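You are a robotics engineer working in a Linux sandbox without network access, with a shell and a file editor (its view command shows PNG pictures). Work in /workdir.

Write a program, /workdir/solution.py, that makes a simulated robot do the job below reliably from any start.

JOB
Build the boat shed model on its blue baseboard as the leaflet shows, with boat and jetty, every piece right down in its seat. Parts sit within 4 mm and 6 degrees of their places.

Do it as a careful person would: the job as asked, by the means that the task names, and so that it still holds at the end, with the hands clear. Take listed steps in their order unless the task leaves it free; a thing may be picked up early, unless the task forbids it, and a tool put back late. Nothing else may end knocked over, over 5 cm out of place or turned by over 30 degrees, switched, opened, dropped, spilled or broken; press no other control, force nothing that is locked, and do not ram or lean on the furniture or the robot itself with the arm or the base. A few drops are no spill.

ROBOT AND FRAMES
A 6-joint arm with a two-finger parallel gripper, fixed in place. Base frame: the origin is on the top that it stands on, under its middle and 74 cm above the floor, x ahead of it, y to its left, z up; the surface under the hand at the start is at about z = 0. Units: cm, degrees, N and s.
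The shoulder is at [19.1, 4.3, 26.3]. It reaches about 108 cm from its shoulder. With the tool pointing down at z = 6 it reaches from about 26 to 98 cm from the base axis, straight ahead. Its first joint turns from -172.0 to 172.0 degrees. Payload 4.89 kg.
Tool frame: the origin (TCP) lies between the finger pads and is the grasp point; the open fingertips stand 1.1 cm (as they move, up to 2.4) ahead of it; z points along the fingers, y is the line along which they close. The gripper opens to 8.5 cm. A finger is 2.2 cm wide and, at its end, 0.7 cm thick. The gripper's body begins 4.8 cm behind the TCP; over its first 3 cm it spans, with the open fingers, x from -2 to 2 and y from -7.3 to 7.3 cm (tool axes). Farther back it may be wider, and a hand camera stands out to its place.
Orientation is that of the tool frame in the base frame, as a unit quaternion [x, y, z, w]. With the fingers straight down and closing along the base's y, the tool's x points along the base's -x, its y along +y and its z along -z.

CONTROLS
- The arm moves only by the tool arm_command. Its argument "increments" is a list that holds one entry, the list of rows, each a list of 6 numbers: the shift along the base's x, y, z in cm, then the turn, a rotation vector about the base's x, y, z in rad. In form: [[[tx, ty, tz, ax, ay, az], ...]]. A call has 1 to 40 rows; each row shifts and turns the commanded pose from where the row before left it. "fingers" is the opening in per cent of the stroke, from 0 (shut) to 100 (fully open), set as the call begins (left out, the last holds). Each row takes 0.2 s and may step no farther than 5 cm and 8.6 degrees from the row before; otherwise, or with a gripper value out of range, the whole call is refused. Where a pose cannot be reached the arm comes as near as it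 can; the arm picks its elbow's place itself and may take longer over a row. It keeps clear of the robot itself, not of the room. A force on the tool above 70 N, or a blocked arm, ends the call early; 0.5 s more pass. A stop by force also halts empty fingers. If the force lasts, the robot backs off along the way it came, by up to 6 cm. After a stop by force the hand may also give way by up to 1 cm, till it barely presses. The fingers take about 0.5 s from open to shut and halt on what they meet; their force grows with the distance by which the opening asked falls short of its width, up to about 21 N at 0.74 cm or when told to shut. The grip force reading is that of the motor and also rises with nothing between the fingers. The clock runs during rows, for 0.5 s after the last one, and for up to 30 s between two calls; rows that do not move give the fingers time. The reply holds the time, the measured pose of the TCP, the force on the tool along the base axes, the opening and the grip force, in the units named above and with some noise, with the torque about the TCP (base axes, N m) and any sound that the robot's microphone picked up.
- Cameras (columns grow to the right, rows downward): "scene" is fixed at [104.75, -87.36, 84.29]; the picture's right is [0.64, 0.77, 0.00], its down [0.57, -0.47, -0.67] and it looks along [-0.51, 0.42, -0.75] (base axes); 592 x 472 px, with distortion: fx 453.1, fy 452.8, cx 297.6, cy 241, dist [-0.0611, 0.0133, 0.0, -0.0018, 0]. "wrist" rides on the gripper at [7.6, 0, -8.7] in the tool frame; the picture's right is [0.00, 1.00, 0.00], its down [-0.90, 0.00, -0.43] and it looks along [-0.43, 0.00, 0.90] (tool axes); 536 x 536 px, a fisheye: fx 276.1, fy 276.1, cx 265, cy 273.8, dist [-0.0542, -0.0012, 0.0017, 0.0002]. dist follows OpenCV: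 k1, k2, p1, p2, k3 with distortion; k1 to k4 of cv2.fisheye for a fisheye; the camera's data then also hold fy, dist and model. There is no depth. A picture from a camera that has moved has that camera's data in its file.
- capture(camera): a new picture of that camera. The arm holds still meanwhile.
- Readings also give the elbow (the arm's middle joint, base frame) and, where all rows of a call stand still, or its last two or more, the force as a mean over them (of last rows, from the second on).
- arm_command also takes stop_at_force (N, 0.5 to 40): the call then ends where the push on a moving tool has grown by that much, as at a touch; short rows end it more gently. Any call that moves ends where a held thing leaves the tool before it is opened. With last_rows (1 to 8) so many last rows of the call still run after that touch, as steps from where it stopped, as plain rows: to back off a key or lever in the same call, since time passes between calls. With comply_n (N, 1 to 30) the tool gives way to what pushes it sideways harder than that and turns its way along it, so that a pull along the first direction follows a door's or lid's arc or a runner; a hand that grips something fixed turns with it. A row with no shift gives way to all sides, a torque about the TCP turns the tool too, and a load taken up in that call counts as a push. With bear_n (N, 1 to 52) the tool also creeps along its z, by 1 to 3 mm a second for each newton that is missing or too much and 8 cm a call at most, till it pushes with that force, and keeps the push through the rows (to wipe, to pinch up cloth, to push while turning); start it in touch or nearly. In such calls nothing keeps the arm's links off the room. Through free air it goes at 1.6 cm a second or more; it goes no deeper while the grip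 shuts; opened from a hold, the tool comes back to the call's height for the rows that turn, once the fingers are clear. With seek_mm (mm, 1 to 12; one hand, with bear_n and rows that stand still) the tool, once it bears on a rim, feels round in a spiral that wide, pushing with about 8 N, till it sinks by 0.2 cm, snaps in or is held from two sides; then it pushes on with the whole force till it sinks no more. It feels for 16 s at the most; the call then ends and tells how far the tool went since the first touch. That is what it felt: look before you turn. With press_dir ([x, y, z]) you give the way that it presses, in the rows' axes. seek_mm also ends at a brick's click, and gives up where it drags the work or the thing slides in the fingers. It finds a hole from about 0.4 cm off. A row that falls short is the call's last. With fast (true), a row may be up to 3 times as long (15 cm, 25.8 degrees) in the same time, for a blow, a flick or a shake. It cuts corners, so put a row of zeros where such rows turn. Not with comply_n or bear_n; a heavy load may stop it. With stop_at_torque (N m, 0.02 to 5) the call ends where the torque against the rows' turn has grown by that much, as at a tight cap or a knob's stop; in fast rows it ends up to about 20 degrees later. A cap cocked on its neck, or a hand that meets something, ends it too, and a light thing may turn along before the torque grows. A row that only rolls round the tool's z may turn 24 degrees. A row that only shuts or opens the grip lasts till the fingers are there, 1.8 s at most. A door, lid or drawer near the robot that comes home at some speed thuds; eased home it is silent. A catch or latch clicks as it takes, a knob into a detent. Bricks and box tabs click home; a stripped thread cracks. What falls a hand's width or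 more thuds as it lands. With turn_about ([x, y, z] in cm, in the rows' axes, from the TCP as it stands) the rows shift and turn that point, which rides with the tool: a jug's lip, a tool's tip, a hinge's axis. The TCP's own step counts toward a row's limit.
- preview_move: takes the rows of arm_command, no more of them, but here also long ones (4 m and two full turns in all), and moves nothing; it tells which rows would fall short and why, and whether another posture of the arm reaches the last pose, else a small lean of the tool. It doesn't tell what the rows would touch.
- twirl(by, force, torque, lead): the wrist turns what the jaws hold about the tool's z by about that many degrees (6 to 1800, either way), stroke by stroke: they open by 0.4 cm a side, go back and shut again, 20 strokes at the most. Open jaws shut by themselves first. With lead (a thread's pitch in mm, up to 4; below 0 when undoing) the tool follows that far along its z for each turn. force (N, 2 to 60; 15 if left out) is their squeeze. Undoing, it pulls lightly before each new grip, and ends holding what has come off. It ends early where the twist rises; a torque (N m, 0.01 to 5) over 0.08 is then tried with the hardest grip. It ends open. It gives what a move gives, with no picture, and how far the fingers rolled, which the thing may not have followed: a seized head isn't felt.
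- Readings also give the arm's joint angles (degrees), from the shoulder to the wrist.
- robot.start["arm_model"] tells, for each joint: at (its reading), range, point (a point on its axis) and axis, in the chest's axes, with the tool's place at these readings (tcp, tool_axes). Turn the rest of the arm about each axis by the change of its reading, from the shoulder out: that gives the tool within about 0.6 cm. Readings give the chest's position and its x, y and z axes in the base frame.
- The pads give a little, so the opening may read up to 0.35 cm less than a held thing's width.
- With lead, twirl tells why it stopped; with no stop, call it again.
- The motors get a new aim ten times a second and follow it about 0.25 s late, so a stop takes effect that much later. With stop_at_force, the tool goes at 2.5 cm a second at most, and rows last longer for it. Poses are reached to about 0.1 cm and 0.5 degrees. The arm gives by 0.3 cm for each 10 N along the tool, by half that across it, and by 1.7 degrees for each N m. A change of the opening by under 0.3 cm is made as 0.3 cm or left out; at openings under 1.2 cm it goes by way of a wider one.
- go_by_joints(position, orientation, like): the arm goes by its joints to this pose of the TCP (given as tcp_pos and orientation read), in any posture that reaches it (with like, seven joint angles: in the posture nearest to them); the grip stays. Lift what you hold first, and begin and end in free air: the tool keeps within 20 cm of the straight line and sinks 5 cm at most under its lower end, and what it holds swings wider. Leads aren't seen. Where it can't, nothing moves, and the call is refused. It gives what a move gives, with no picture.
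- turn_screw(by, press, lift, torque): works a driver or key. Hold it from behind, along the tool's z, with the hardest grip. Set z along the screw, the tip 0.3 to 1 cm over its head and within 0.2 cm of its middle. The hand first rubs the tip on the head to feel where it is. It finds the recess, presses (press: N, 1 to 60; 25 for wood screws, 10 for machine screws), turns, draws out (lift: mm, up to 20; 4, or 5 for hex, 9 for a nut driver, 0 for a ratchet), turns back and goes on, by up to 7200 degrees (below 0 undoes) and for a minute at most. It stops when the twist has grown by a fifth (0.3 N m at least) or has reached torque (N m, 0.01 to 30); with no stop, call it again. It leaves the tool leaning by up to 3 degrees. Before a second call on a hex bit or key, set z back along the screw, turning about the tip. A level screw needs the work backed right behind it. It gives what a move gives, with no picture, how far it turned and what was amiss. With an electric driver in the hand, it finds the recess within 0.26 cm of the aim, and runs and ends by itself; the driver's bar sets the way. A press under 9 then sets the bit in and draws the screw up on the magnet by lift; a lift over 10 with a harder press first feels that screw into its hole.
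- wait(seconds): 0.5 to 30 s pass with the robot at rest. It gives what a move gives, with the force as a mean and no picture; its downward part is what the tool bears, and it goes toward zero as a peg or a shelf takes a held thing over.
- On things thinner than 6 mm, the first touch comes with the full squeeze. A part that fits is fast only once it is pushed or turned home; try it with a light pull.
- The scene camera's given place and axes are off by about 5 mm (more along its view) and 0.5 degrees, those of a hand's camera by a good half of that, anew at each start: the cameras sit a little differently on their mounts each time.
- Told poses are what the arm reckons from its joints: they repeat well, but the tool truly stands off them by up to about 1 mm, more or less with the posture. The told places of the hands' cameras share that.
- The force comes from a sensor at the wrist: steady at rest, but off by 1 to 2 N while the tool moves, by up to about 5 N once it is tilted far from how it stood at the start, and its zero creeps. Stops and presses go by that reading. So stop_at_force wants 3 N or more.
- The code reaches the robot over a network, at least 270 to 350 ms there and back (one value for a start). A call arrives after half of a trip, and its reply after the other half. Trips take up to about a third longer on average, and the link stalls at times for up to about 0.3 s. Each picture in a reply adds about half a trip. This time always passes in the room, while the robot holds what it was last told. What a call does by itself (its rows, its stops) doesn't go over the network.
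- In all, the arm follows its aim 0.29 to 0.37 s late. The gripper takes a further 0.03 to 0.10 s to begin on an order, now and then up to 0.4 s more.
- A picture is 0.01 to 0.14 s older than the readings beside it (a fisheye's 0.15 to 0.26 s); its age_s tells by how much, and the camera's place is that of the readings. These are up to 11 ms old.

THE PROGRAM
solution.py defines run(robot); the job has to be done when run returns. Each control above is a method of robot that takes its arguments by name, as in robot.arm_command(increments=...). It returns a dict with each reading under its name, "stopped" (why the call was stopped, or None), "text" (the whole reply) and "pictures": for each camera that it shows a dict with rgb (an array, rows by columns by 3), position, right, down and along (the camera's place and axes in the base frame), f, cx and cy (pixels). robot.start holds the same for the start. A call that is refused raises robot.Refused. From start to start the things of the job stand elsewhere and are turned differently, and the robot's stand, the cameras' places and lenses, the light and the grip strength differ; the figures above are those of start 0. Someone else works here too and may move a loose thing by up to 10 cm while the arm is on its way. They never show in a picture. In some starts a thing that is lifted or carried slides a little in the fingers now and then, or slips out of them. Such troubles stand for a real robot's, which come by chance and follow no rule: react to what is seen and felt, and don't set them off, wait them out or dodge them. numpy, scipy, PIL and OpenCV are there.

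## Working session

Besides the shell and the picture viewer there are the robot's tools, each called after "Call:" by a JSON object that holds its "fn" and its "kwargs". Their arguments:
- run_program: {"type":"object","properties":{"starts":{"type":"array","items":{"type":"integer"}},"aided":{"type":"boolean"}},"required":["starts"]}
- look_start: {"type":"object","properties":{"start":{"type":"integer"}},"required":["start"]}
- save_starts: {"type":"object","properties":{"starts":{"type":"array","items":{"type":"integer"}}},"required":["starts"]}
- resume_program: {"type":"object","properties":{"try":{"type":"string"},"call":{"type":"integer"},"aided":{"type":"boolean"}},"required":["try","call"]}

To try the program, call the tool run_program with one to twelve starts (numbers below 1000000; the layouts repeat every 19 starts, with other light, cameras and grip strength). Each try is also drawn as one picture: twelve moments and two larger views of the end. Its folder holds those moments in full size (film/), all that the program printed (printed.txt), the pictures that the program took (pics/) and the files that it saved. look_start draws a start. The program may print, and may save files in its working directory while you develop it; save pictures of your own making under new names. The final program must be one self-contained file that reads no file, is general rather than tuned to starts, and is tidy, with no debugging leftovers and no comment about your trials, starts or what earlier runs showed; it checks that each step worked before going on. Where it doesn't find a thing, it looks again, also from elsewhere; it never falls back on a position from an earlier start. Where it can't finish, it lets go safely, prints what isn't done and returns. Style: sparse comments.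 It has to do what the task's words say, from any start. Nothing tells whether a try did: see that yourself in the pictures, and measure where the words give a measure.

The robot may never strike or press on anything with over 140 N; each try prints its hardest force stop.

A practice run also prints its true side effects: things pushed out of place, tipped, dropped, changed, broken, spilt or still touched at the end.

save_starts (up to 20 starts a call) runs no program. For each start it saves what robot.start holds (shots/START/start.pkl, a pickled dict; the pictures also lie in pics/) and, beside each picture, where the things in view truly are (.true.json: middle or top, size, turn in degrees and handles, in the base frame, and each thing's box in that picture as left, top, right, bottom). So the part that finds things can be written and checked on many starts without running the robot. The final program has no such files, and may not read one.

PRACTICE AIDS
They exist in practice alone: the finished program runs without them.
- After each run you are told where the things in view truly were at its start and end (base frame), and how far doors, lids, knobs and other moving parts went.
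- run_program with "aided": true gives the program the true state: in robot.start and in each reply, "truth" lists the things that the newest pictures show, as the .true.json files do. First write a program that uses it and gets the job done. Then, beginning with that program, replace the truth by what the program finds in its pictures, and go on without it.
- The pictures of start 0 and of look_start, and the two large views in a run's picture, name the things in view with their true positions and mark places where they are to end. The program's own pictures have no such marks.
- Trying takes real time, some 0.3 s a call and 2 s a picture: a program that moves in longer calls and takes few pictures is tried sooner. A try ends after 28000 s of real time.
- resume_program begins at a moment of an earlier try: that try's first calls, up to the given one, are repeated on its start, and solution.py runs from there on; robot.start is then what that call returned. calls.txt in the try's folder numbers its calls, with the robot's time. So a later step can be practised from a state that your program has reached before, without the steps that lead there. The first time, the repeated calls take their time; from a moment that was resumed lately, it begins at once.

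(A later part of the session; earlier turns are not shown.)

```bash
cd /workdir && ls -la . src exp && wc -l src/*.py && cat src/a_geom.py src/b_parts.py
```

```text
.:
total 184
drwxr-xr-x 10 agent agent  4096 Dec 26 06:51 .
drwxr-xr-x 22 root  root   4096 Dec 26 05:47 ..
drwxr-xr-x  2 agent agent  4096 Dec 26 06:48 __pycache__
-rwxr-xr-x  1 agent agent   264 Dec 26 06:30 build.sh
-rw-r--r--  1 agent agent  2236 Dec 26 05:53 cam.py
-rw-r--r--  1 agent agent   700 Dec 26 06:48 crop.py
-rw-r--r--  1 agent agent  2475 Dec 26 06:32 dev.py
drwxr-xr-x  2 agent agent  4096 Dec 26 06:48 exp
-rw-r--r--  1 agent agent   719 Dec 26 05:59 grid.py
-rw-r--r--  1 agent agent   283 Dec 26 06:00 kin.py
-rwxr-xr-x  1 agent agent   315 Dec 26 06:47 lg.sh
-rw-r--r--  1 agent agent  1715 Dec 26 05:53 lib0.py
-rw-r--r--  1 agent agent   844 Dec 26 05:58 mont.py
drwxr-xr-x  2 agent agent  4096 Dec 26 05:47 pics
drwxr-xr-x 13 agent agent  4096 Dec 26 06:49 runs
drwxr-xr-x 21 agent agent  4096 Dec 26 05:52 shots
-rw-r--r--  1 agent agent 57175 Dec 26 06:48 solution.py
drwxr-xr-x  2 agent agent  4096 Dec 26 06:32 src
drwxr-xr-x  3 agent agent  4096 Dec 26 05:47 start0
-rw-r--r--  1 agent agent   556 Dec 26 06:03 t1.py
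-rw-r--r--  1 agent agent   353 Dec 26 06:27 t10.py
-rw-r--r--  1 agent agent  1160 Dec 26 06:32 t11.py
-rw-r--r--  1 agent agent   202 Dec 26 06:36 t12.py
-rw-r--r--  1 agent agent  1390 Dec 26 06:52 t13.py
-rw-r--r--  1 agent agent   594 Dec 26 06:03 t2.py
-rw-r--r--  1 agent agent  1282 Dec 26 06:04 t3.py
-rw-r--r--  1 agent agent  1093 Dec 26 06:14 t4.py
-rw-r--r--  1 agent agent   572 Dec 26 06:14 t5.py
-rw-r--r--  1 agent agent   504 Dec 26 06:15 t6.py
-rw-r--r--  1 agent agent  1169 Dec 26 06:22 t7.py
-rw-r--r--  1 agent agent  1035 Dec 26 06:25 t8.py
-rw-r--r--  1 agent agent  2127 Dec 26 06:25 t9.py
drwxr-xr-x  2 agent agent  4096 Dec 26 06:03 tmp

exp:
total 28
drwxr-xr-x  2 agent agent 4096 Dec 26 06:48 .
drwxr-xr-x 10 agent agent 4096 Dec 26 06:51 ..
-rw-r--r--  1 agent agent  790 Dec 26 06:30 dbg.py
-rw-r--r--  1 agent agent 2551 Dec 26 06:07 e1.py
-rw-r--r--  1 agent agent 1107 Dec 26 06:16 e2.py
-rw-r--r--  1 agent agent  967 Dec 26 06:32 e3.py
-rw-r--r--  1 agent agent  654 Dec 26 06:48 e4.py

src:
total 72
drwxr-xr-x  2 agent agent  4096 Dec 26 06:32 .
drwxr-xr-x 10 agent agent  4096 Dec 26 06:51 ..
-rw-r--r--  1 agent agent  6215 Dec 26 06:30 a_geom.py
-rw-r--r--  1 agent agent  3785 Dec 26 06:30 b_parts.py
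-rw-r--r--  1 agent agent 14960 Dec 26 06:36 c_view.py
-rw-r--r--  1 agent agent  9799 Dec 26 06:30 d_arm.py
-rw-r--r--  1 agent agent  5590 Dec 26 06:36 e_kit.py
-rw-r--r--  1 agent agent 15382 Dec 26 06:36 f_job.py
  185 src/a_geom.py
   81 src/b_parts.py
  299 src/c_view.py
  204 src/d_arm.py
  108 src/e_kit.py
  334 src/f_job.py
 1211 total
import copy
import functools
import itertools

import cv2
import numpy as np
from scipy import ndimage
from scipy.spatial import ConvexHull
from scipy.spatial.transform import Rotation

EX, EY, EZ = np.eye(3)


# ---------------------------------------------------------------- frames

def frame(rot=None, pos=(0, 0, 0)):
    m = np.eye(4)
    if rot is not None:
        m[:3, :3] = rot
    m[:3, 3] = pos
    return m


def spin(vec):
    return Rotation.from_rotvec(vec).as_matrix()


def rotvec(rot):
    return Rotation.from_matrix(rot[:3, :3]).as_rotvec()


def at(x=0.0, y=0.0, z=0.0, yaw=0.0):
    return frame(spin(EZ * np.radians(yaw)), (x, y, z))


def turned(axis, deg):
    return frame(spin(axis * np.radians(deg)))


def inv(m):
    return frame(m[:3, :3].T, -m[:3, :3].T @ m[:3, 3])


def apply(m, pts):
    return np.asarray(pts, float) @ m[:3, :3].T + m[:3, 3]


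def unit(v):
    return v / (np.linalg.norm(v, axis=-1, keepdims=True) + 1e-12)


def wrap(deg, period=360.0):
    return (deg + period / 2) % period - period / 2


def heading(v):
    return np.degrees(np.arctan2(v[1], v[0]))


def yaw_of(m):
    return heading(m[:3, 0])


def tilt_of(m):
    return np.degrees(np.arccos(np.clip(m[2, 2], -1, 1)))


def shifted(m, d):
    return frame(m[:3, :3], m[:3, 3] + d)


def raised(m, z):
    return shifted(m, EZ * (z - m[2, 3]))


def apart(a, b):
    return np.linalg.norm(a[:3, 3] - b[:3, 3]), np.degrees(np.linalg.norm(rotvec(inv(a) @ b)))


# ---------------------------------------------------------------- shapes

def box(x0, x1, y0, y1, z0, z1):
    return np.array(list(itertools.product((x0, x1), (y0, y1), (z0, z1))), float)


def slab(outline, axis, lo, hi):
    return np.array([np.insert(np.array(p, float), axis, h) for p in outline for h in (lo, hi)])


def rect(x, y, dx, dy, z):
    return [(x + a * dx / 2, y + b * dy / 2, z) for a, b in ((-1, -1), (1, -1), (1, 1), (-1, 1))]


def ring(x, y, r, z, n=12):
    r = r / np.cos(np.pi / n)
    return [(x + r * np.cos(a), y + r * np.sin(a), z) for a in np.arange(n) * 2 * np.pi / n]


def along(a, b, step):
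    a, b = np.array(a, float), np.array(b, float)
    length = np.linalg.norm(b - a)
    n = max(1, int(round(length / step)))
    s = 0.5 + (np.arange(n) + 0.5 - n / 2) / n * max(0.0, 1 - 0.1 / length)
    return a + s[:, None] * (b - a), np.tile(unit(b - a), (n, 1))


def skin(solids, step=0.6):
    """Points spread over the faces of convex solids."""
    pts = []
    for solid in solids:
        for tri in solid[ConvexHull(solid).simplices]:
            n = int(np.linalg.norm(tri - tri[[1, 2, 0]], axis=1).max() / step) + 1
            mix = [(i, j, n - i - j) for i in range(n + 1) for j in range(n + 1 - i)]
            pts.append(np.array(mix) @ tri / n)
    pts = np.vstack(pts)
    thinned = pts[np.unique(np.rint(pts / (step * 0.8)), axis=0, return_index=True)[1]]
    return np.vstack([thinned, *solids])


class Shape:
    """Convex solids, upright rods and outlines drawn on faces, with points along their edges."""

    def __init__(self, solids, rods=(), loops=(), step=0.3, creases=True):
        rod_solids = [np.array(ring(x, y, r * 0.9, z0, 8) + ring(x, y, r * 0.9, z1, 8))
                      for x, y, r, z0, z1 in rods]
        hulls = [ConvexHull(s) for s in list(solids) + rod_solids]
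        planes = [np.unique(h.equations.round(6) + 0.0, axis=0) for h in hulls]
        most = max(map(len, planes))
        self.planes = np.array([p[np.arange(most) % len(p)] for p in planes])
        self.solids = [h.points for h in hulls]
        self.corners = np.vstack(self.solids)
        self.lo, self.hi = self.corners.min(0), self.corners.max(0)
        self.middle = (self.lo + self.hi) / 2
        rows = [np.zeros((0, 7))]
        for hull in hulls[:len(solids) if creases else 0]:
            for pts, tan in self._edges(hull, step):
                rows.append(np.c_[pts, tan, np.zeros(len(pts))][self._is_crease(pts, tan[0])])
        for loop in loops:
            for a, b in zip(loop, loop[1:] + loop[:1]):
                pts, tan = along(a, b, step)
                rows.append(np.c_[pts, tan, np.zeros(len(pts))])
        for x, y, r, z0, z1 in rods:
            pts, tan = along((x, y, z0), (x, y, z1), step / 2)
            rows += [np.c_[pts, tan, np.full(len(pts), side)] for side in (r, -r)]
        rows = np.vstack(rows)
        self.pts, self.tan, self.radius = rows[:, :3], rows[:, 3:6], rows[:, 6]

    @staticmethod
    def _edges(hull, step):
        for i, (face, others) in enumerate(zip(hull.simplices, hull.neighbors)):
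            for k, j in enumerate(others):
                if j > i and hull.equations[i, :3] @ hull.equations[j, :3] < 0.94:
                    yield along(*hull.points[np.delete(face, k)], step)

    def _is_crease(self, pts, tan):
        a = unit(np.cross(tan, EX if abs(tan[0]) < 0.7 else EY))
        ang = (np.arange(36) + 0.5) * np.pi / 18
        around = 0.02 * (np.cos(ang)[:, None] * a + np.sin(ang)[:, None] * np.cross(tan, a))
        inside = self.depth((pts[:, None] + around).reshape(-1, 3)) > -1e-4
        return inside.reshape(len(pts), -1).mean(1) < 0.45

    def skin(self):
        return skin(self.solids)

    def moved(self, m):
        other = copy.copy(self)
        normals = self.planes[..., :3] @ m[:3, :3].T
        other.planes = np.dstack([normals, self.planes[..., 3] - normals @ m[:3, 3]])
        other.pts, other.tan = apply(m, self.pts), self.tan @ m[:3, :3].T
        return other

    def depth(self, pts):
        return -(pts @ self.planes[..., :3].transpose(0, 2, 1) + self.planes[:, None, :, 3]).max(2).min(0)

    def hides(self, pts, eye, grow):
        """Which of the points lie behind this shape, grown by a margin, as seen from the eye."""
        normals, offsets = self.planes[..., :3], self.planes[..., 3] - grow
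        start = (normals @ eye + offsets)[:, None]
        slope = (pts - eye) @ normals.transpose(0, 2, 1)
        slope[np.abs(slope) < 1e-9] = 1e-9
        t = -start / slope
        enter = np.where(slope < 0, t, 0).max(2)
        leave = np.where(slope > 0, t, 1).min(2)
        return (np.maximum(enter, 0) < np.minimum(leave, 1)).any(0)


# ---------------------------------------------------------------- the kit
# Each part's origin is under its middle, x along its length. The baseboard's is on its top face.

SOCKETS = [(x, y) for y in (8.5, -3.5) for x in (-10, 0, 10)]
BOARD = Shape([box(-14.5, 14.5, -10, 10, -3, 0)], creases=False, loops=(
    [rect(0, 0, 29, 20, 0)]
    + [rect(x, y, 1.48, 1.48, 0) for x, y in SOCKETS]
    + [rect(-5, 8.5, 6.08, 0.68, 0), rect(5, 8.5, 6.08, 0.68, 0), rect(-10, 2.5, 0.68, 6.08, 0)]
    + [ring(x, y, 0.35, 0, 8) for x in (1.2, 11.2) for y in (-6.5, -8.3)]))
POST = Shape([box(-0.7, 0.7, -0.7, 0.7, 0, 9.6)], rods=[(0, 0, 0.34, 9.6, 11.3)], step=0.15)
BEAM = Shape([box(-11.8, 11.8, -0.9, 0.9, 0, 1.2)], loops=[ring(x, 0, 0.38, 1.2) for x in (-10, 0, 10)], step=0.25)


def wall(half, trim):
    x, z0, z1 = trim
    return Shape([box(-half, half, -0.27, 0.27, 1.2, 8.4), box(-3, 3, -0.27, 0.27, 0, 1.3)],
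                 loops=[[(-x, y, z0), (x, y, z0), (x, y, z1), (-x, y, z1)] for y in (-0.31, 0.31)], step=0.2)


def truss():
    def roof(x):
        return 1.2 + 0.7 * (8.5 - x)
    half = [[(8.5, 1.2), (5.25, roof(5.25)), (5.25, 1.37), (5.5, 1.2)],
            [(5.5, 1.2), (5.5, 3.0), (3.95, 3.0), (3.95, 2.28)],
            [(3.95, 2.28), (3.95, roof(3.95)), (0.65, roof(0.65)), (0.65, 4.6)]]
    solids = [box(-8.5, 8.5, -0.7, 0.7, 0, 1.2), box(-0.65, 0.65, -0.7, 0.7, 1.2, 5.8)]
    solids += [slab([(s * x, z) for x, z in part], 1, -0.7, 0.7) for part in half for s in (-1, 1)]
    return Shape(solids, step=0.25)


def purlin():
    feet = [(-12.5, -10.75), (-9.25, -0.75), (0.75, 9.25), (10.75, 12.5)]
    return Shape([box(-12.5, 12.5, -0.6, 0.6, 0.4, 1.9)] + [box(a, b, -0.6, 0.6, 0, 0.5) for a, b in feet], step=0.25)


def boat():
    def around(side, z):
        return [(x, y, z) for x, y in side] + [(x, -y, z) for x, y in side[-2::-1]]
    rim = around([(-5.95, 1.4), (-2.95, 1.9), (0.65, 1.9), (3.55, 1.15), (5.95, 0)], 2.3)
    well = around([(-5.65, 1.15), (-2.93, 1.6), (0.61, 1.6), (3.45, 0.87), (5.25, 0)], 2.3)
    band = around([(-5.95, 1.34), (-2.95, 1.82), (0.65, 1.82), (3.32, 1.1), (5.53, 0)], 0.8)
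    keel = around([(-5.95, 1.31), (-2.95, 1.78), (0.65, 1.78), (3.19, 1.08), (5.3, 0)], 0)
    return Shape([np.array(rim + keel)], loops=[rim, well, band, keel], creases=False, step=0.2)


WINDOW_WALL, DOOR_WALL = wall(4.1, (1.95, 4.1, 6.85)), wall(5.1, (1.85, 1.25, 7.2))
TRUSS, PURLIN, BOAT = truss(), purlin(), boat()
JETTY = Shape([box(-6.45, 6.45, -1.6, 1.6, 3.0, 3.8)],
              rods=[(x, y, 0.3, 0.1, 3.0) for x in (-5, 5) for y in (-0.9, 0.9)], step=0.2)


# ---------------------------------------------------------------- the hand

def tip_ahead(gap):
    return np.sqrt(5.7 ** 2 - (gap / 2 - 0.6) ** 2) - 3.3


def hand_solids(gap):
    g, tip = gap / 2, tip_ahead(gap)
    solids = [box(-1.6, 1.6, -4.2, 4.2, -9, -5.3), box(-3.75, 3.75, -4.2, 4.2, -14, -8)]
    for s in (-1, 1):
        outer = [(g + 0.15, tip - 4.0), (g + 2.9, tip - 4.0), (max(g + 3.2, 5.9), tip - 7.2), (4, -9), (g + 0.15, -6)]
        inner = [(g + 0.1, tip - 5.3), (g + 1.4, tip - 4.9), (2, -9), (0.6, -9), (0.6, -6.5)]
        solids += [box(-1.1, 1.1, s * (g + 0.02), s * (g + 0.7), tip - 4.0, tip),
                   box(-0.8, 0.8, s * (g + 0.7), s * (g + 1.45), tip - 4.0, tip - 0.65),
                   slab([(s * y, z) for y, z in outer], 0, -1.4, 1.4),
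                   slab([(s * y, z) for y, z in inner], 0, -1.95, 1.95)]
    return solids


@functools.lru_cache(maxsize=None)
def hand_shape(gap):
    return Shape(hand_solids(gap), creases=False)


@functools.lru_cache(maxsize=None)
def hand_skin(gap):
    fittings = [box(3.5, 9.8, -1.6, 1.6, -12, -8.1), box(-7.2, -3.5, -2, 2, -13.5, -8.3)]
    return skin(hand_solids(gap) + fittings)
```

```bash
cd /workdir && cat src/c_view.py src/d_arm.py
```

```text
# ---------------------------------------------------------------- cameras and edge fitting

def match(tint, colour):
    lo, hi = np.float32(colour).T
    beyond = np.maximum(np.maximum(lo - tint, tint - hi), 0) / np.float32([0.03, 0.03, 0.12])
    return np.exp(-0.5 * (beyond ** 2).sum(-1))


class View:
    def __init__(self, pic, mount=None, blockers=()):
        u, _, vt = np.linalg.svd(np.array([pic["right"], pic["down"], pic["along"]], float).T)
        self.told = frame(u @ vt, pic["position"])
        self.mount = np.eye(4) if mount is None else mount
        self.focal = np.array([pic["f"], pic.get("fy", pic["f"])])
        self.centre = np.array([pic["cx"], pic["cy"]])
        self.dist = np.array(pic.get("dist", np.zeros(5)), float)
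        self.fisheye = pic.get("model") == "fisheye"
        self.img = np.asarray(pic["rgb"], np.float32)
        self.size = np.array(self.img.shape[1::-1])
        self.blockers = list(blockers)

    @property
    def pose(self):
        return self.told @ self.mount

    def project(self, pts):
        q = apply(inv(self.pose), pts)
        k = self.dist
        if self.fisheye:
            r = np.hypot(q[..., 0], q[..., 1]) + 1e-9
            t = np.minimum(np.arctan2(r, q[..., 2]), 1.5)
            t2 = t * t
            xy = q[..., :2] * (t * (1 + t2 * (k[0] + t2 * (k[1] + t2 * (k[2] + t2 * k[3])))) / r)[..., None]
        else:
            a, b = (np.clip(q[..., i] / np.maximum(q[..., 2], 1e-3), -1.2, 1.2) for i in (0, 1))
            r2 = a * a + b * b
            g = 1 + r2 * (k[0] + r2 * (k[1] + r2 * k[4]))
            xy = np.stack([a * g + 2 * k[2] * a * b + k[3] * (r2 + 2 * a * a),
                           b * g + k[2] * (r2 + 2 * b * b) + 2 * k[3] * a * b], -1)
        return xy * self.focal + self.centre

    def shows(self, uv, margin=6):
        ok = ((uv > margin) & (uv < self.size - 1 - margin)).all(-1)
        if self.fisheye:
            ok &= np.linalg.norm(uv - self.centre, axis=-1) < self.size[0] / 2 - 8 - margin
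        return ok

    def sample(self, uv, img=None):
        uv = uv.astype(np.float32)
        return cv2.remap(self.img if img is None else img, uv[..., 0], uv[..., 1], cv2.INTER_LINEAR,
                         borderMode=cv2.BORDER_REPLICATE)

    def tint(self):
        """Log red/green, log blue/green and log brightness, each relative to the green table top."""
        log = np.log(cv2.GaussianBlur(self.img, (0, 0), 0.6) + 4)
        tint = np.dstack([log[..., 0] - log[..., 1], log[..., 2] - log[..., 1], log[..., 1]])
        green = (tint[..., 0] + tint[..., 1] < -0.22) & (tint[..., 0] < 0) & (tint[..., 1] < -0.04) & (tint[..., 2] > 3.7)
        return tint - (np.median(tint[green], 0) if green.sum() > 500 else np.float32([-0.12, -0.19, 4.7]))

    def clear(self):
        """1 where the picture shows the room, 0 on the hand and outside the lens."""
        uv = np.stack(np.meshgrid(*map(np.arange, self.size)), -1)
        clear = self.shows(uv, 1).astype(np.uint8)
        for shape, pose in self.blockers:
            for solid in shape.solids:
                rim = np.vstack([np.linspace(a, b, 5) for a, b in itertools.combinations(solid, 2)])
                cv2.fillConvexPoly(clear, cv2.convexHull(self.project(apply(pose, rim)).astype(np.int32)), 0)
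        return cv2.erode(clear, np.ones((7, 7), np.uint8)).astype(np.float32)

    def share(self, colour, pts, others):
        """How many of the points are in sight, and how many of these show the colour."""
        uv = self.project(pts)[None]
        seen = (self.shows(uv) & (self.sample(uv, self.clear) > 0.9))[0] & ~self.hidden(pts, others, 0.05)
        return seen.sum(), match(self.sample(uv, self.tint)[0], colour)[seen].sum()

    def hidden(self, pts, bodies, grow):
        out = np.zeros(len(pts), bool)
        for shape, pose in bodies:
            back = inv(pose)
            out |= shape.hides(apply(back, pts), apply(back, self.pose[:3, 3]), grow)
        return out


class Edges:
    """The visible edge points of a shape in one view, each with the picture's contrast across it."""
    STEP = 0.5

    def __init__(self, view, shape, pose, others=(), reach=4.0):
        self.view = view
        eye = apply(inv(pose), view.pose[:3, 3])
        side = unit(np.cross(shape.tan, shape.pts - eye))
        local = shape.pts + side * shape.radius[:, None]
        keep = view.shows(view.project(apply(pose, local)))
        keep &= np.abs((unit(local - eye) * shape.tan).sum(1)) < 0.985
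        self.total = len(local)
        keep[keep] = ~shape.hides(local[keep], eye, -0.004)
        keep[keep] = ~view.hidden(apply(pose, local[keep]), view.blockers, 0.12)
        keep[keep] = ~view.hidden(apply(pose, local[keep]), others, -0.01)
        self.local, self.index = local[keep], np.flatnonzero(keep)
        self.count = len(self.local)
        if not self.count:
            return
        pts = apply(pose, self.local)
        self.uv = view.project(pts)
        tan = unit(view.project(pts + 0.01 * shape.tan[keep] @ pose[:3, :3].T) - self.uv)
        self.normal = tan[:, ::-1] * (1, -1)
        self.half = int(reach / self.STEP) + 6
        across = np.arange(-self.half, self.half + 1)[None, :, None] * self.STEP * self.normal[:, None]
        strip = sum(view.sample((self.uv + s * tan)[:, None] + across) for s in (-1.2, 0, 1.2)) / 3
        slope = ndimage.gaussian_filter1d(strip, 1.3, axis=1, order=1) / self.STEP
        grey = slope.mean(2, keepdims=True)
        self.contrast = np.sqrt(grey[..., 0] ** 2 + 1.5 * ((slope - grey) ** 2).sum(2))
        level = strip.mean((1, 2))[:, None] + 30
        self.strength = np.tanh(self.contrast / level * 22)

    def rows(self, pose):
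        """Points in the base frame, their shift across the edge in pixels, and its gradient."""
        pts = apply(pose, self.local)
        uv = self.view.project(pts)
        grad = np.stack([((self.view.project(pts + 0.01 * e) - uv) * self.normal).sum(1) for e in np.eye(3)], 1)
        return pts, ((uv - self.uv) * self.normal).sum(1), grad * 100

    def peaks(self, shift, window):
        """The strongest edge near each predicted place: its shift and a weight."""
        c = self.contrast
        offsets = np.arange(-self.half, self.half + 1) * self.STEP
        is_peak = np.zeros(c.shape, bool)
        is_peak[:, 1:-1] = (c[:, 1:-1] > c[:, :-2]) & (c[:, 1:-1] >= c[:, 2:])
        off = (offsets - shift[:, None]) / window
        merit = np.where(is_peak & (np.abs(off) < 1), c * (1 - 0.7 * off ** 2), 0)
        k = np.clip(merit.argmax(1), 1, c.shape[1] - 2)
        i = np.arange(len(k))
        a, b, d = c[i, k - 1], c[i, k], c[i, k + 1]
        fine = np.clip(0.5 * (a - d) / np.minimum(a - 2 * b + d, -1e-6), -0.5, 0.5)
        weight = np.where(merit[i, k] > 0, np.clip(self.strength[i, k] * 1.5 - 0.3, 0, 1), 0)
        return offsets[k] + fine * self.STEP, weight


def twist_rows(pts, grad, pose):
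    return np.c_[grad @ pose[:3, :3], np.cross(pts - pose[:3, 3], grad) @ pose[:3, :3]]


def nudged(pose, step):
    return pose @ frame(spin(step[3:]), step[:3])


def offset(base, pose):
    d = inv(base) @ pose
    return np.r_[d[:3, 3], rotvec(d)]


def spreads(sigma):
    return np.maximum(np.r_[sigma[:3], np.radians(sigma[3:])], 1e-5)


def robust(err, scale):
    return np.clip(1 - (err / scale) ** 2, 0, 1) ** 2


def search(views, shape, pose, span, others=()):
    """Best match of the edges among poses within the span (cm and degrees, in the shape's axes)."""
    span = spreads(span)
    arm = np.linalg.norm(shape.pts, axis=1).max()
    near = min(np.linalg.norm(v.pose[:3, 3] - pose[:3, 3]) / v.focal[0] for v in views)
    reach = min(45.0, (np.linalg.norm(span[:3]) + arm * np.linalg.norm(span[3:])) / near + 2)
    sets = [e for e in (Edges(v, shape, pose, others, reach) for v in views) if e.count]
    if not sets:
        return pose
    jac = np.vstack([twist_rows(*e.rows(pose)[::2], pose) for e in sets]) / Edges.STEP
    strength = np.vstack([e.strength for e in sets])
    pick = np.linspace(0, len(jac) - 1, min(len(jac), 500)).astype(int)
    jac, strength, half = jac[pick], strength[pick], sets[0].half
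    strength = strength - 0.5 * ndimage.uniform_filter1d(strength, 17, axis=1)
    rng = np.random.default_rng(0)
    steps = np.vstack([np.zeros(6), rng.uniform(-1, 1, (3000, 6)) * span])
    for blur in (2.5, 1.5, 0.8, 0.5):
        smooth = ndimage.gaussian_filter1d(strength, blur, axis=1)
        k = np.clip(np.rint(steps @ jac.T).astype(int) + half, 0, 2 * half)
        merit = smooth[np.arange(len(jac)), k].mean(1) - 0.004 * ((steps / span) ** 2).sum(1)
        best = steps[np.argsort(-merit)[:30]]
        jitter = np.minimum(span / 3, blur / np.sqrt((jac ** 2).mean(0) + 1e-9))
        steps = np.vstack([best, np.repeat(best, 30, 0) + rng.normal(size=(900, 6)) * jitter])
    return nudged(pose, best[0])


class Fit:
    """A shape's pose fitted to the edges in some views, held to a prior by sigma (cm and degrees)."""

    def __init__(self, views, shape, pose, sigma, others=(), span=None, pivot=None):
        local = np.eye(4) if pivot is None else inv(pivot) @ pose
        shape, pose = shape.moved(local), pose @ inv(local)
        prior, stiff = pose, 1 / spreads(sigma) ** 2
        if span is not None:
            pose = search(views, shape, pose, span, others)
        self.count, self.score, self.support = 0, 0.0, np.zeros(6)
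        for windows in ((2.5, 2.0, 1.5), (1.5, 1.2, 1.2)):
            sets = [e for e in (Edges(v, shape, pose, others) for v in views) if e.count]
            for window in windows if sets else ():
                jac, err, weight = [], [], []
                for e in sets:
                    pts, shift, grad = e.rows(pose)
                    found, w = e.peaks(shift, window)
                    jac.append(twist_rows(pts, grad, pose))
                    err.append(found - shift)
                    weight.append(w)
                jac, err, weight = np.vstack(jac), np.concatenate(err), np.concatenate(weight)
                step = np.zeros(6)
                for _ in range(3):
                    w = weight * robust(err - jac @ step, window) / 0.6 ** 2
                    info = jac.T @ (jac * w[:, None]) + np.diag(stiff)
                    step = np.linalg.solve(info, jac.T @ (w * err) - stiff * offset(prior, pose))
                pose = nudged(pose, step)
                agree = np.minimum(2 * weight, 1) * (np.abs(err - jac @ step) < 0.8)
                self.count, self.score = len(err), float(agree.mean())
                self.support = agree @ jac ** 2 / ((jac ** 2).sum(0) + 1e-9)
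        self.pose = pose @ local


def calibrate(views, shape, pose, mount):
    """Fits the hand camera's mount and a level shape's pose together. The mount is changed in place."""
    stiff = 1 / np.r_[spreads((9, 9, 0.3, 0.1, 0.1, 9)), spreads((0.5, 0.5, 0.8, 0.7, 0.7, 0.7))] ** 2
    first = pose
    for turn in range(4):
        sets = []
        for v in views:
            own = pose if turn else Fit([v], shape, pose, (1, 1, 0.5, 0.6, 0.6, 2), span=(0.8, 0.8, 0.5, 0, 0, 1.5)).pose
            e = Edges(v, shape, own)
            if e.count:
                sets.append((e, *e.peaks(np.zeros(e.count), 1.5)))
        for k in range(4):
            jac, err, weight = [], [], []
            for e, found, w in sets:
                pts, shift, grad = e.rows(pose)
                jac.append(np.c_[twist_rows(pts, grad, pose), -twist_rows(pts, grad, e.view.pose)])
                err.append(found - shift)
                weight.append(w)
            jac, err, weight = np.vstack(jac), np.concatenate(err), np.concatenate(weight)
            w = weight * (robust(err, 1.5) if turn or k > 1 else 1) / 0.6 ** 2
            pull = np.r_[offset(first, pose), offset(np.eye(4), mount)]
            step = np.linalg.solve(jac.T @ (jac * w[:, None]) + np.diag(stiff), jac.T @ (w * err) - stiff * pull)
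            pose = nudged(pose, step[:6])
            mount[:] = nudged(mount, step[6:])
    return pose, float(np.sqrt((w * err ** 2).sum() / w.sum()))


def colour_maps(views, colour, grid, levels):
    """For each height and each place of the grid: how well the views agree that the colour is there."""
    layers = [np.dstack([match(v.tint, colour) * v.clear, v.clear]) for v in views]
    maps = []
    for z in levels:
        pts = np.dstack([grid, np.full(grid.shape[:2], z)])
        total = 0
        for view, layer in zip(views, layers):
            uv = view.project(pts)
            weight = view.shows(uv, 1) * (30 / np.linalg.norm(pts - view.pose[:3, 3], axis=2)) ** 2
            total = total + view.sample(uv, layer) * weight[..., None]
        maps.append(((total[..., 0] + 0.002) / (total[..., 1] + 0.008)) ** 2)
    return np.float32(maps)


def spot(views, marks, area, count, period=180, step=0.25, spacing=2.0):
    """Places (merit, x, y, yaw) in the area where each set of marks (colour, points) falls on its colour."""
    (x0, y0), (x1, y1) = area
    grid = np.stack(np.meshgrid(np.arange(x0, x1, step), np.arange(y0, y1, step)), -1)
    radius = max(np.linalg.norm(pts[:, :2], axis=1).max() for _, pts in marks)
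    pad, sets = int(radius / step) + 2, []
    for colour, pts in marks:
        levels, level_of = np.unique(pts[:, 2].round(1), return_inverse=True)
        maps = np.pad(colour_maps(views, colour, grid, levels), ((0, 0), (pad, pad), (pad, pad)))
        sets.append((pts, level_of, maps))
    own, level_of, maps = sets[0]
    near = ndimage.maximum_filter(maps[level_of[0]], int(2 * np.linalg.norm(own[0, :2]) / step) + 7)
    rows, cols = np.nonzero(near[pad:-pad, pad:-pad] > 0.15)
    if not len(rows):
        return []
    flat = (rows + pad) * maps.shape[2] + cols + pad
    best, best_yaw = np.zeros(len(flat)), np.zeros(len(flat))
    for yaw in np.arange(0, period, np.degrees(1.5 * step / radius) if radius > 1 else period):
        merit = 1
        for pts, level_of, maps in sets:
            cells = np.rint(apply(at(yaw=yaw), pts)[:, :2] / step).astype(int)
            hops = (level_of * maps.shape[1] + cells[:, 1]) * maps.shape[2] + cells[:, 0]
            merit = merit * sum(maps.ravel()[flat + hop] for hop in hops) / len(hops)
        best_yaw[merit > best] = yaw
        best = np.maximum(best, merit)
    xy, found = grid[rows, cols], []
    while len(found) < count and best.max() > 0.15:
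        top = best.max()
        tied = np.flatnonzero((best > top - 0.02) & (np.linalg.norm(xy - xy[best.argmax()], axis=1) < spacing))
        k = tied[np.linalg.norm(xy[tied] - xy[tied].mean(0), axis=1).argmin()]
        found.append((float(top), *xy[k], best_yaw[k]))
        local = apply(inv(at(*xy[k], 0, best_yaw[k])), np.c_[xy, np.zeros(len(xy))])
        best[(np.abs(local[:, :2]) < np.abs(own[:, :2]).max(0) + spacing / 2).all(1)] = 0
        best[tied] = 0
    return found


# ---------------------------------------------------------------- the arm

STILL = [0.0] * 6
AIM_STEP, AIM_TURN = 0.1, np.radians(0.5)


def upright(pos, yaw):
    """Tool pose with the fingers straight down and the camera's side toward the given heading."""
    return frame(spin(EZ * np.radians(yaw)) @ np.diag([1.0, -1.0, -1.0]), pos)


def backed(tool, by):
    return tool @ at(z=-by)


class Arm:
    def __init__(self, robot):
        self.robot = robot
        self.mount = np.eye(4)
        model = robot.start["arm_model"]
        pts, side = np.array(model["point"]), np.array(model["axis"][1])
        flat = pts - np.outer(pts @ side, side)
        self.shoulder = pts[0] + robot.start["chest position"]
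        self.upper, self.fore = np.linalg.norm(flat[3] - flat[1]), np.linalg.norm(flat[4] - flat[3])
        self.sideways = (pts[5] - pts[0]) @ side
        self.wrist = abs((pts[6] - pts[5]) @ np.array(model["axis"][5]))
        self.length = (np.array(model["tcp"]) - pts[5]) @ np.array(model["axis"][6])
        self.read(robot.start)

    def read(self, reply):
        self.pose = frame(Rotation.from_quat(reply["orientation"]).as_matrix(), reply["tcp_pos"])
        self.gap = reply["finger_gap"]
        self.force = np.array(reply["force"], float)
        self.last = reply  #D
        return reply["stopped"]

    def outward(self, pos):
        return unit((pos - self.shoulder) * (1, 1, 0))

    def _wrist(self, pose):
        """The first joint's angle, and the places of the last two wrist joints and the forearm's end."""
        top = pose[:3, 3] - self.length * pose[:3, 2] - self.shoulder
        first = np.arctan2(top[1], top[0]) - np.arcsin(min(1.0, self.sideways / np.hypot(*top[:2])))
        side = np.array([-np.sin(first), np.cos(first), 0])
        knee = top - self.wrist * unit(np.cross(pose[:3, 2], side))
        return first, top, knee, knee - self.sideways * side

    def posture(self, pose):
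        """First joint, elbow bend and last joint for a tool pose; the bend is 0 when out of reach."""
        first, top, knee, end = self._wrist(pose)
        a, b = self.upper, self.fore
        bend = np.arccos(np.clip((end @ end - a * a - b * b) / (2 * a * b), -1, 1))
        last = np.arctan2(np.cross(knee - top, pose[:3, 0]) @ pose[:3, 2], (knee - top) @ pose[:3, 0])
        return np.degrees([first, bend, last])

    def reaches(self, pose, bend=9.0):
        _, elbow, last = self.posture(pose)
        return bend < elbow < 160 and abs(last) < 172

    def drawn_in(self, pose, bend=9.0):
        out = self.outward(pose[:3, 3])
        for _ in range(300):
            elbow = self.posture(pose)[1]
            if bend < elbow < 160:
                break
            pose = shifted(pose, out * (0.2 if elbow > 90 else -0.2))
        return pose

    def links(self, pose):
        """Points along the axes of the wrist's housings and the near half of the forearm."""
        _, top, knee, end = self._wrist(pose)
        bones = ((top + 8 * pose[:3, 2], top), (top, knee - 2 * unit(top - knee)),
                 (knee, end - 2 * unit(knee - end)), (end, 0.75 * end))
        return self.shoulder + np.vstack([np.linspace(a, b, 8) for a, b in bones])

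    def _split(self, pose):
        """The tool's lean as a rotation vector, and its heading unwrapped for the last joint."""
        axis = np.cross(-EZ, pose[:3, 2])
        lean = unit(axis) * np.arctan2(np.linalg.norm(axis), -pose[2, 2])
        first, _, last = self.posture(pose)
        about = first + 180 - last
        return lean, about + wrap(heading(spin(-lean) @ pose[:3, 0]) - about)

    def path(self, here, goal, step=3.6, turn=7.0):
        (lean0, yaw0), (lean1, yaw1) = self._split(here), self._split(goal)
        swing = np.hypot(yaw1 - yaw0, np.degrees(np.linalg.norm(lean1 - lean0))) * 1.1
        n = int(max(1, np.ceil(apart(here, goal)[0] / step), np.ceil(swing / turn)))
        poses = []
        for s in np.arange(1, n + 1) / n:
            rot = spin(lean0 + s * (lean1 - lean0)) @ upright((0, 0, 0), yaw0 + s * (yaw1 - yaw0))[:3, :3]
            poses.append(self.drawn_in(frame(rot, here[:3, 3] + s * (goal[:3, 3] - here[:3, 3])), 7))
        return poses

    def command(self, rows, gap=None, **options):
        if gap is not None:
            options["fingers"] = float(np.clip(gap / 8.5 * 100, 0, 100))
        for k in range(0, len(rows), 40):
            stopped = self.read(self.robot.arm_command(increments=[rows[k:k + 40]], **options))
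            if stopped:
                log('stopped', stopped, self.force)  #D
                return stopped

    def follow(self, poses, rest=2, **options):
        rows = []
        for a, b in zip([self.pose] + poses, poses):
            row = np.r_[b[:3, 3] - a[:3, 3], rotvec(b @ inv(a))]
            n = int(max(np.linalg.norm(row[:3]) / 4.9, np.linalg.norm(row[3:]) / 0.148)) + 1
            rows += [(row / n).tolist()] * n
        return self.command(rows + [STILL] * rest, **options)

    def go(self, goal, step=3.6, **options):
        return self.follow(self.path(self.pose, goal, step), **options)

    def slide(self, shift, step, rest=1, **options):
        """A straight shift without any turn."""
        shift = np.round(shift / AIM_STEP) * AIM_STEP
        n = max(1, int(np.ceil(np.linalg.norm(shift) / step - 1e-6)))
        return self.command([np.r_[shift / n, 0, 0, 0].tolist()] * n + [STILL] * rest, **options)

    def trim(self, goal, keys):
        """Brings points that ride with the tool nearest to their goal in whole steps of the arm's aim."""
        want, best = apply(goal, keys), None
        turn = rotvec(goal @ inv(self.pose))
        for extra in itertools.product((-1, 0, 1), repeat=3):
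            option = (np.round(turn / AIM_TURN) + extra) * AIM_TURN
            miss = want - self.pose[:3, 3] - keys @ (spin(option) @ self.pose[:3, :3]).T
            shift = np.round(miss.mean(0) / AIM_STEP) * AIM_STEP
            cost = ((miss - shift)[:, :2] ** 2).sum(1).max() + 6 * ((option - turn) ** 2).sum()
            if best is None or cost < best[0]:
                best = cost, np.r_[shift, option]
        row = best[1]
        if row.any():
            n = int(max(np.linalg.norm(row[:3]), np.linalg.norm(row[3:]) / 0.05)) + 1
            self.command([(row / n).tolist()] * n + [STILL] * 2)

    def grip(self, gap):
        self.command([STILL] * 3, gap=gap)

    def look(self):
        pic = self.robot.capture(camera="wrist")["pictures"]["wrist"]
        return View(pic, self.mount, [(hand_shape(round(self.gap, 1)), self.pose)])

    def look_scene(self):
        return View(self.robot.capture(camera="scene")["pictures"]["scene"])


class Room:
    """How high things stand at each place, for keeping the hand and what it holds clear of them."""
    CELL = 0.2
    STAND = np.array([(-15.5, -22, 7), (15.3, 22, 10)])

    def __init__(self, arm, bodies):
        self.arm = arm
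        self.origin = arm.shoulder[:2] - 120
        self.map = np.zeros((1200, 1200), np.uint8)
        self.widened = {}
        solids = [apply(pose, s) for shape, pose in bodies for s in shape.solids]
        for solid in sorted(solids, key=lambda s: s[:, 2].max()):
            outline = cv2.convexHull(np.rint((solid[:, :2] - self.origin) / self.CELL * 8).astype(np.int32))
            cv2.fillConvexPoly(self.map, outline, int(np.clip(solid[:, 2].max() * 10 + 0.5, 0, 255)), shift=3)

    def height(self, pts, margin=0.0):
        n = int(round(margin / self.CELL))
        if n not in self.widened:
            self.widened[n] = cv2.dilate(self.map, cv2.getStructuringElement(cv2.MORPH_ELLIPSE, (2 * n + 1,) * 2))
        cells = np.rint((pts[:, :2] - self.origin) / self.CELL).astype(int).clip(0, len(self.map) - 1)
        return self.widened[n][cells[:, 1], cells[:, 0]] / 10

    def clears(self, pts, margin, above=None):
        if (pts[:, 2] - self.height(pts, margin)).min() < (margin if above is None else above):
            return False
        on_stand = ((pts > self.STAND[0] - margin - 0.3) & (pts < self.STAND[1] + margin + 0.3)).all(1)
        on_column = (np.linalg.norm(pts[:, :2] - self.arm.shoulder[:2], axis=1) < 12) & (pts[:, 2] > 7)
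        return not (on_stand | on_column).any()

    def admits(self, tool, gap, margin, load=None, above=None):
        links = self.arm.links(tool)
        if (links[:, 2] - self.height(links, 4.0)).min() < 4.7:
            return False
        if load is not None and not self.clears(apply(tool, load), margin, above):
            return False
        return self.clears(apply(tool, hand_skin(round(gap, 1))), margin, above)

    def route(self, goal, gap, load=None):
        """Poses that lead up, across and down to the goal, or None."""
        arm, start = self.arm, self.arm.pose
        detours = [[]] + [[shifted(start, apply(at(yaw=turn), arm.outward(start[:3, 3])) * far)]
                          for far in (6, 12) for turn in (0, 30, -30, 180)]
        for margin, detour in itertools.product((1.6, 0.6), detours):
            here = (detour or [start])[0]
            lead = arm.path(start, here, 2) if detour else []
            if not all(self.admits(p, gap, 0.4, load) for p in lead):
                continue
            for z in max(here[2, 3], goal[2, 3]) + np.arange(0, 30, 2.0):
                top, over = (arm.drawn_in(raised(p, z)) for p in (here, goal))
                across = arm.path(top, over)
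                if all(self.admits(p, gap, margin, load) for p in across[:-1]):
                    ends = arm.path(here, top, 2.5), arm.path(over, goal, 2.5)
                    if all(self.admits(p, gap, 0.0, load) for p in ends[0] + ends[1]):
                        return lead + ends[0] + across + ends[1]
                    if z > 30:
                        break
```

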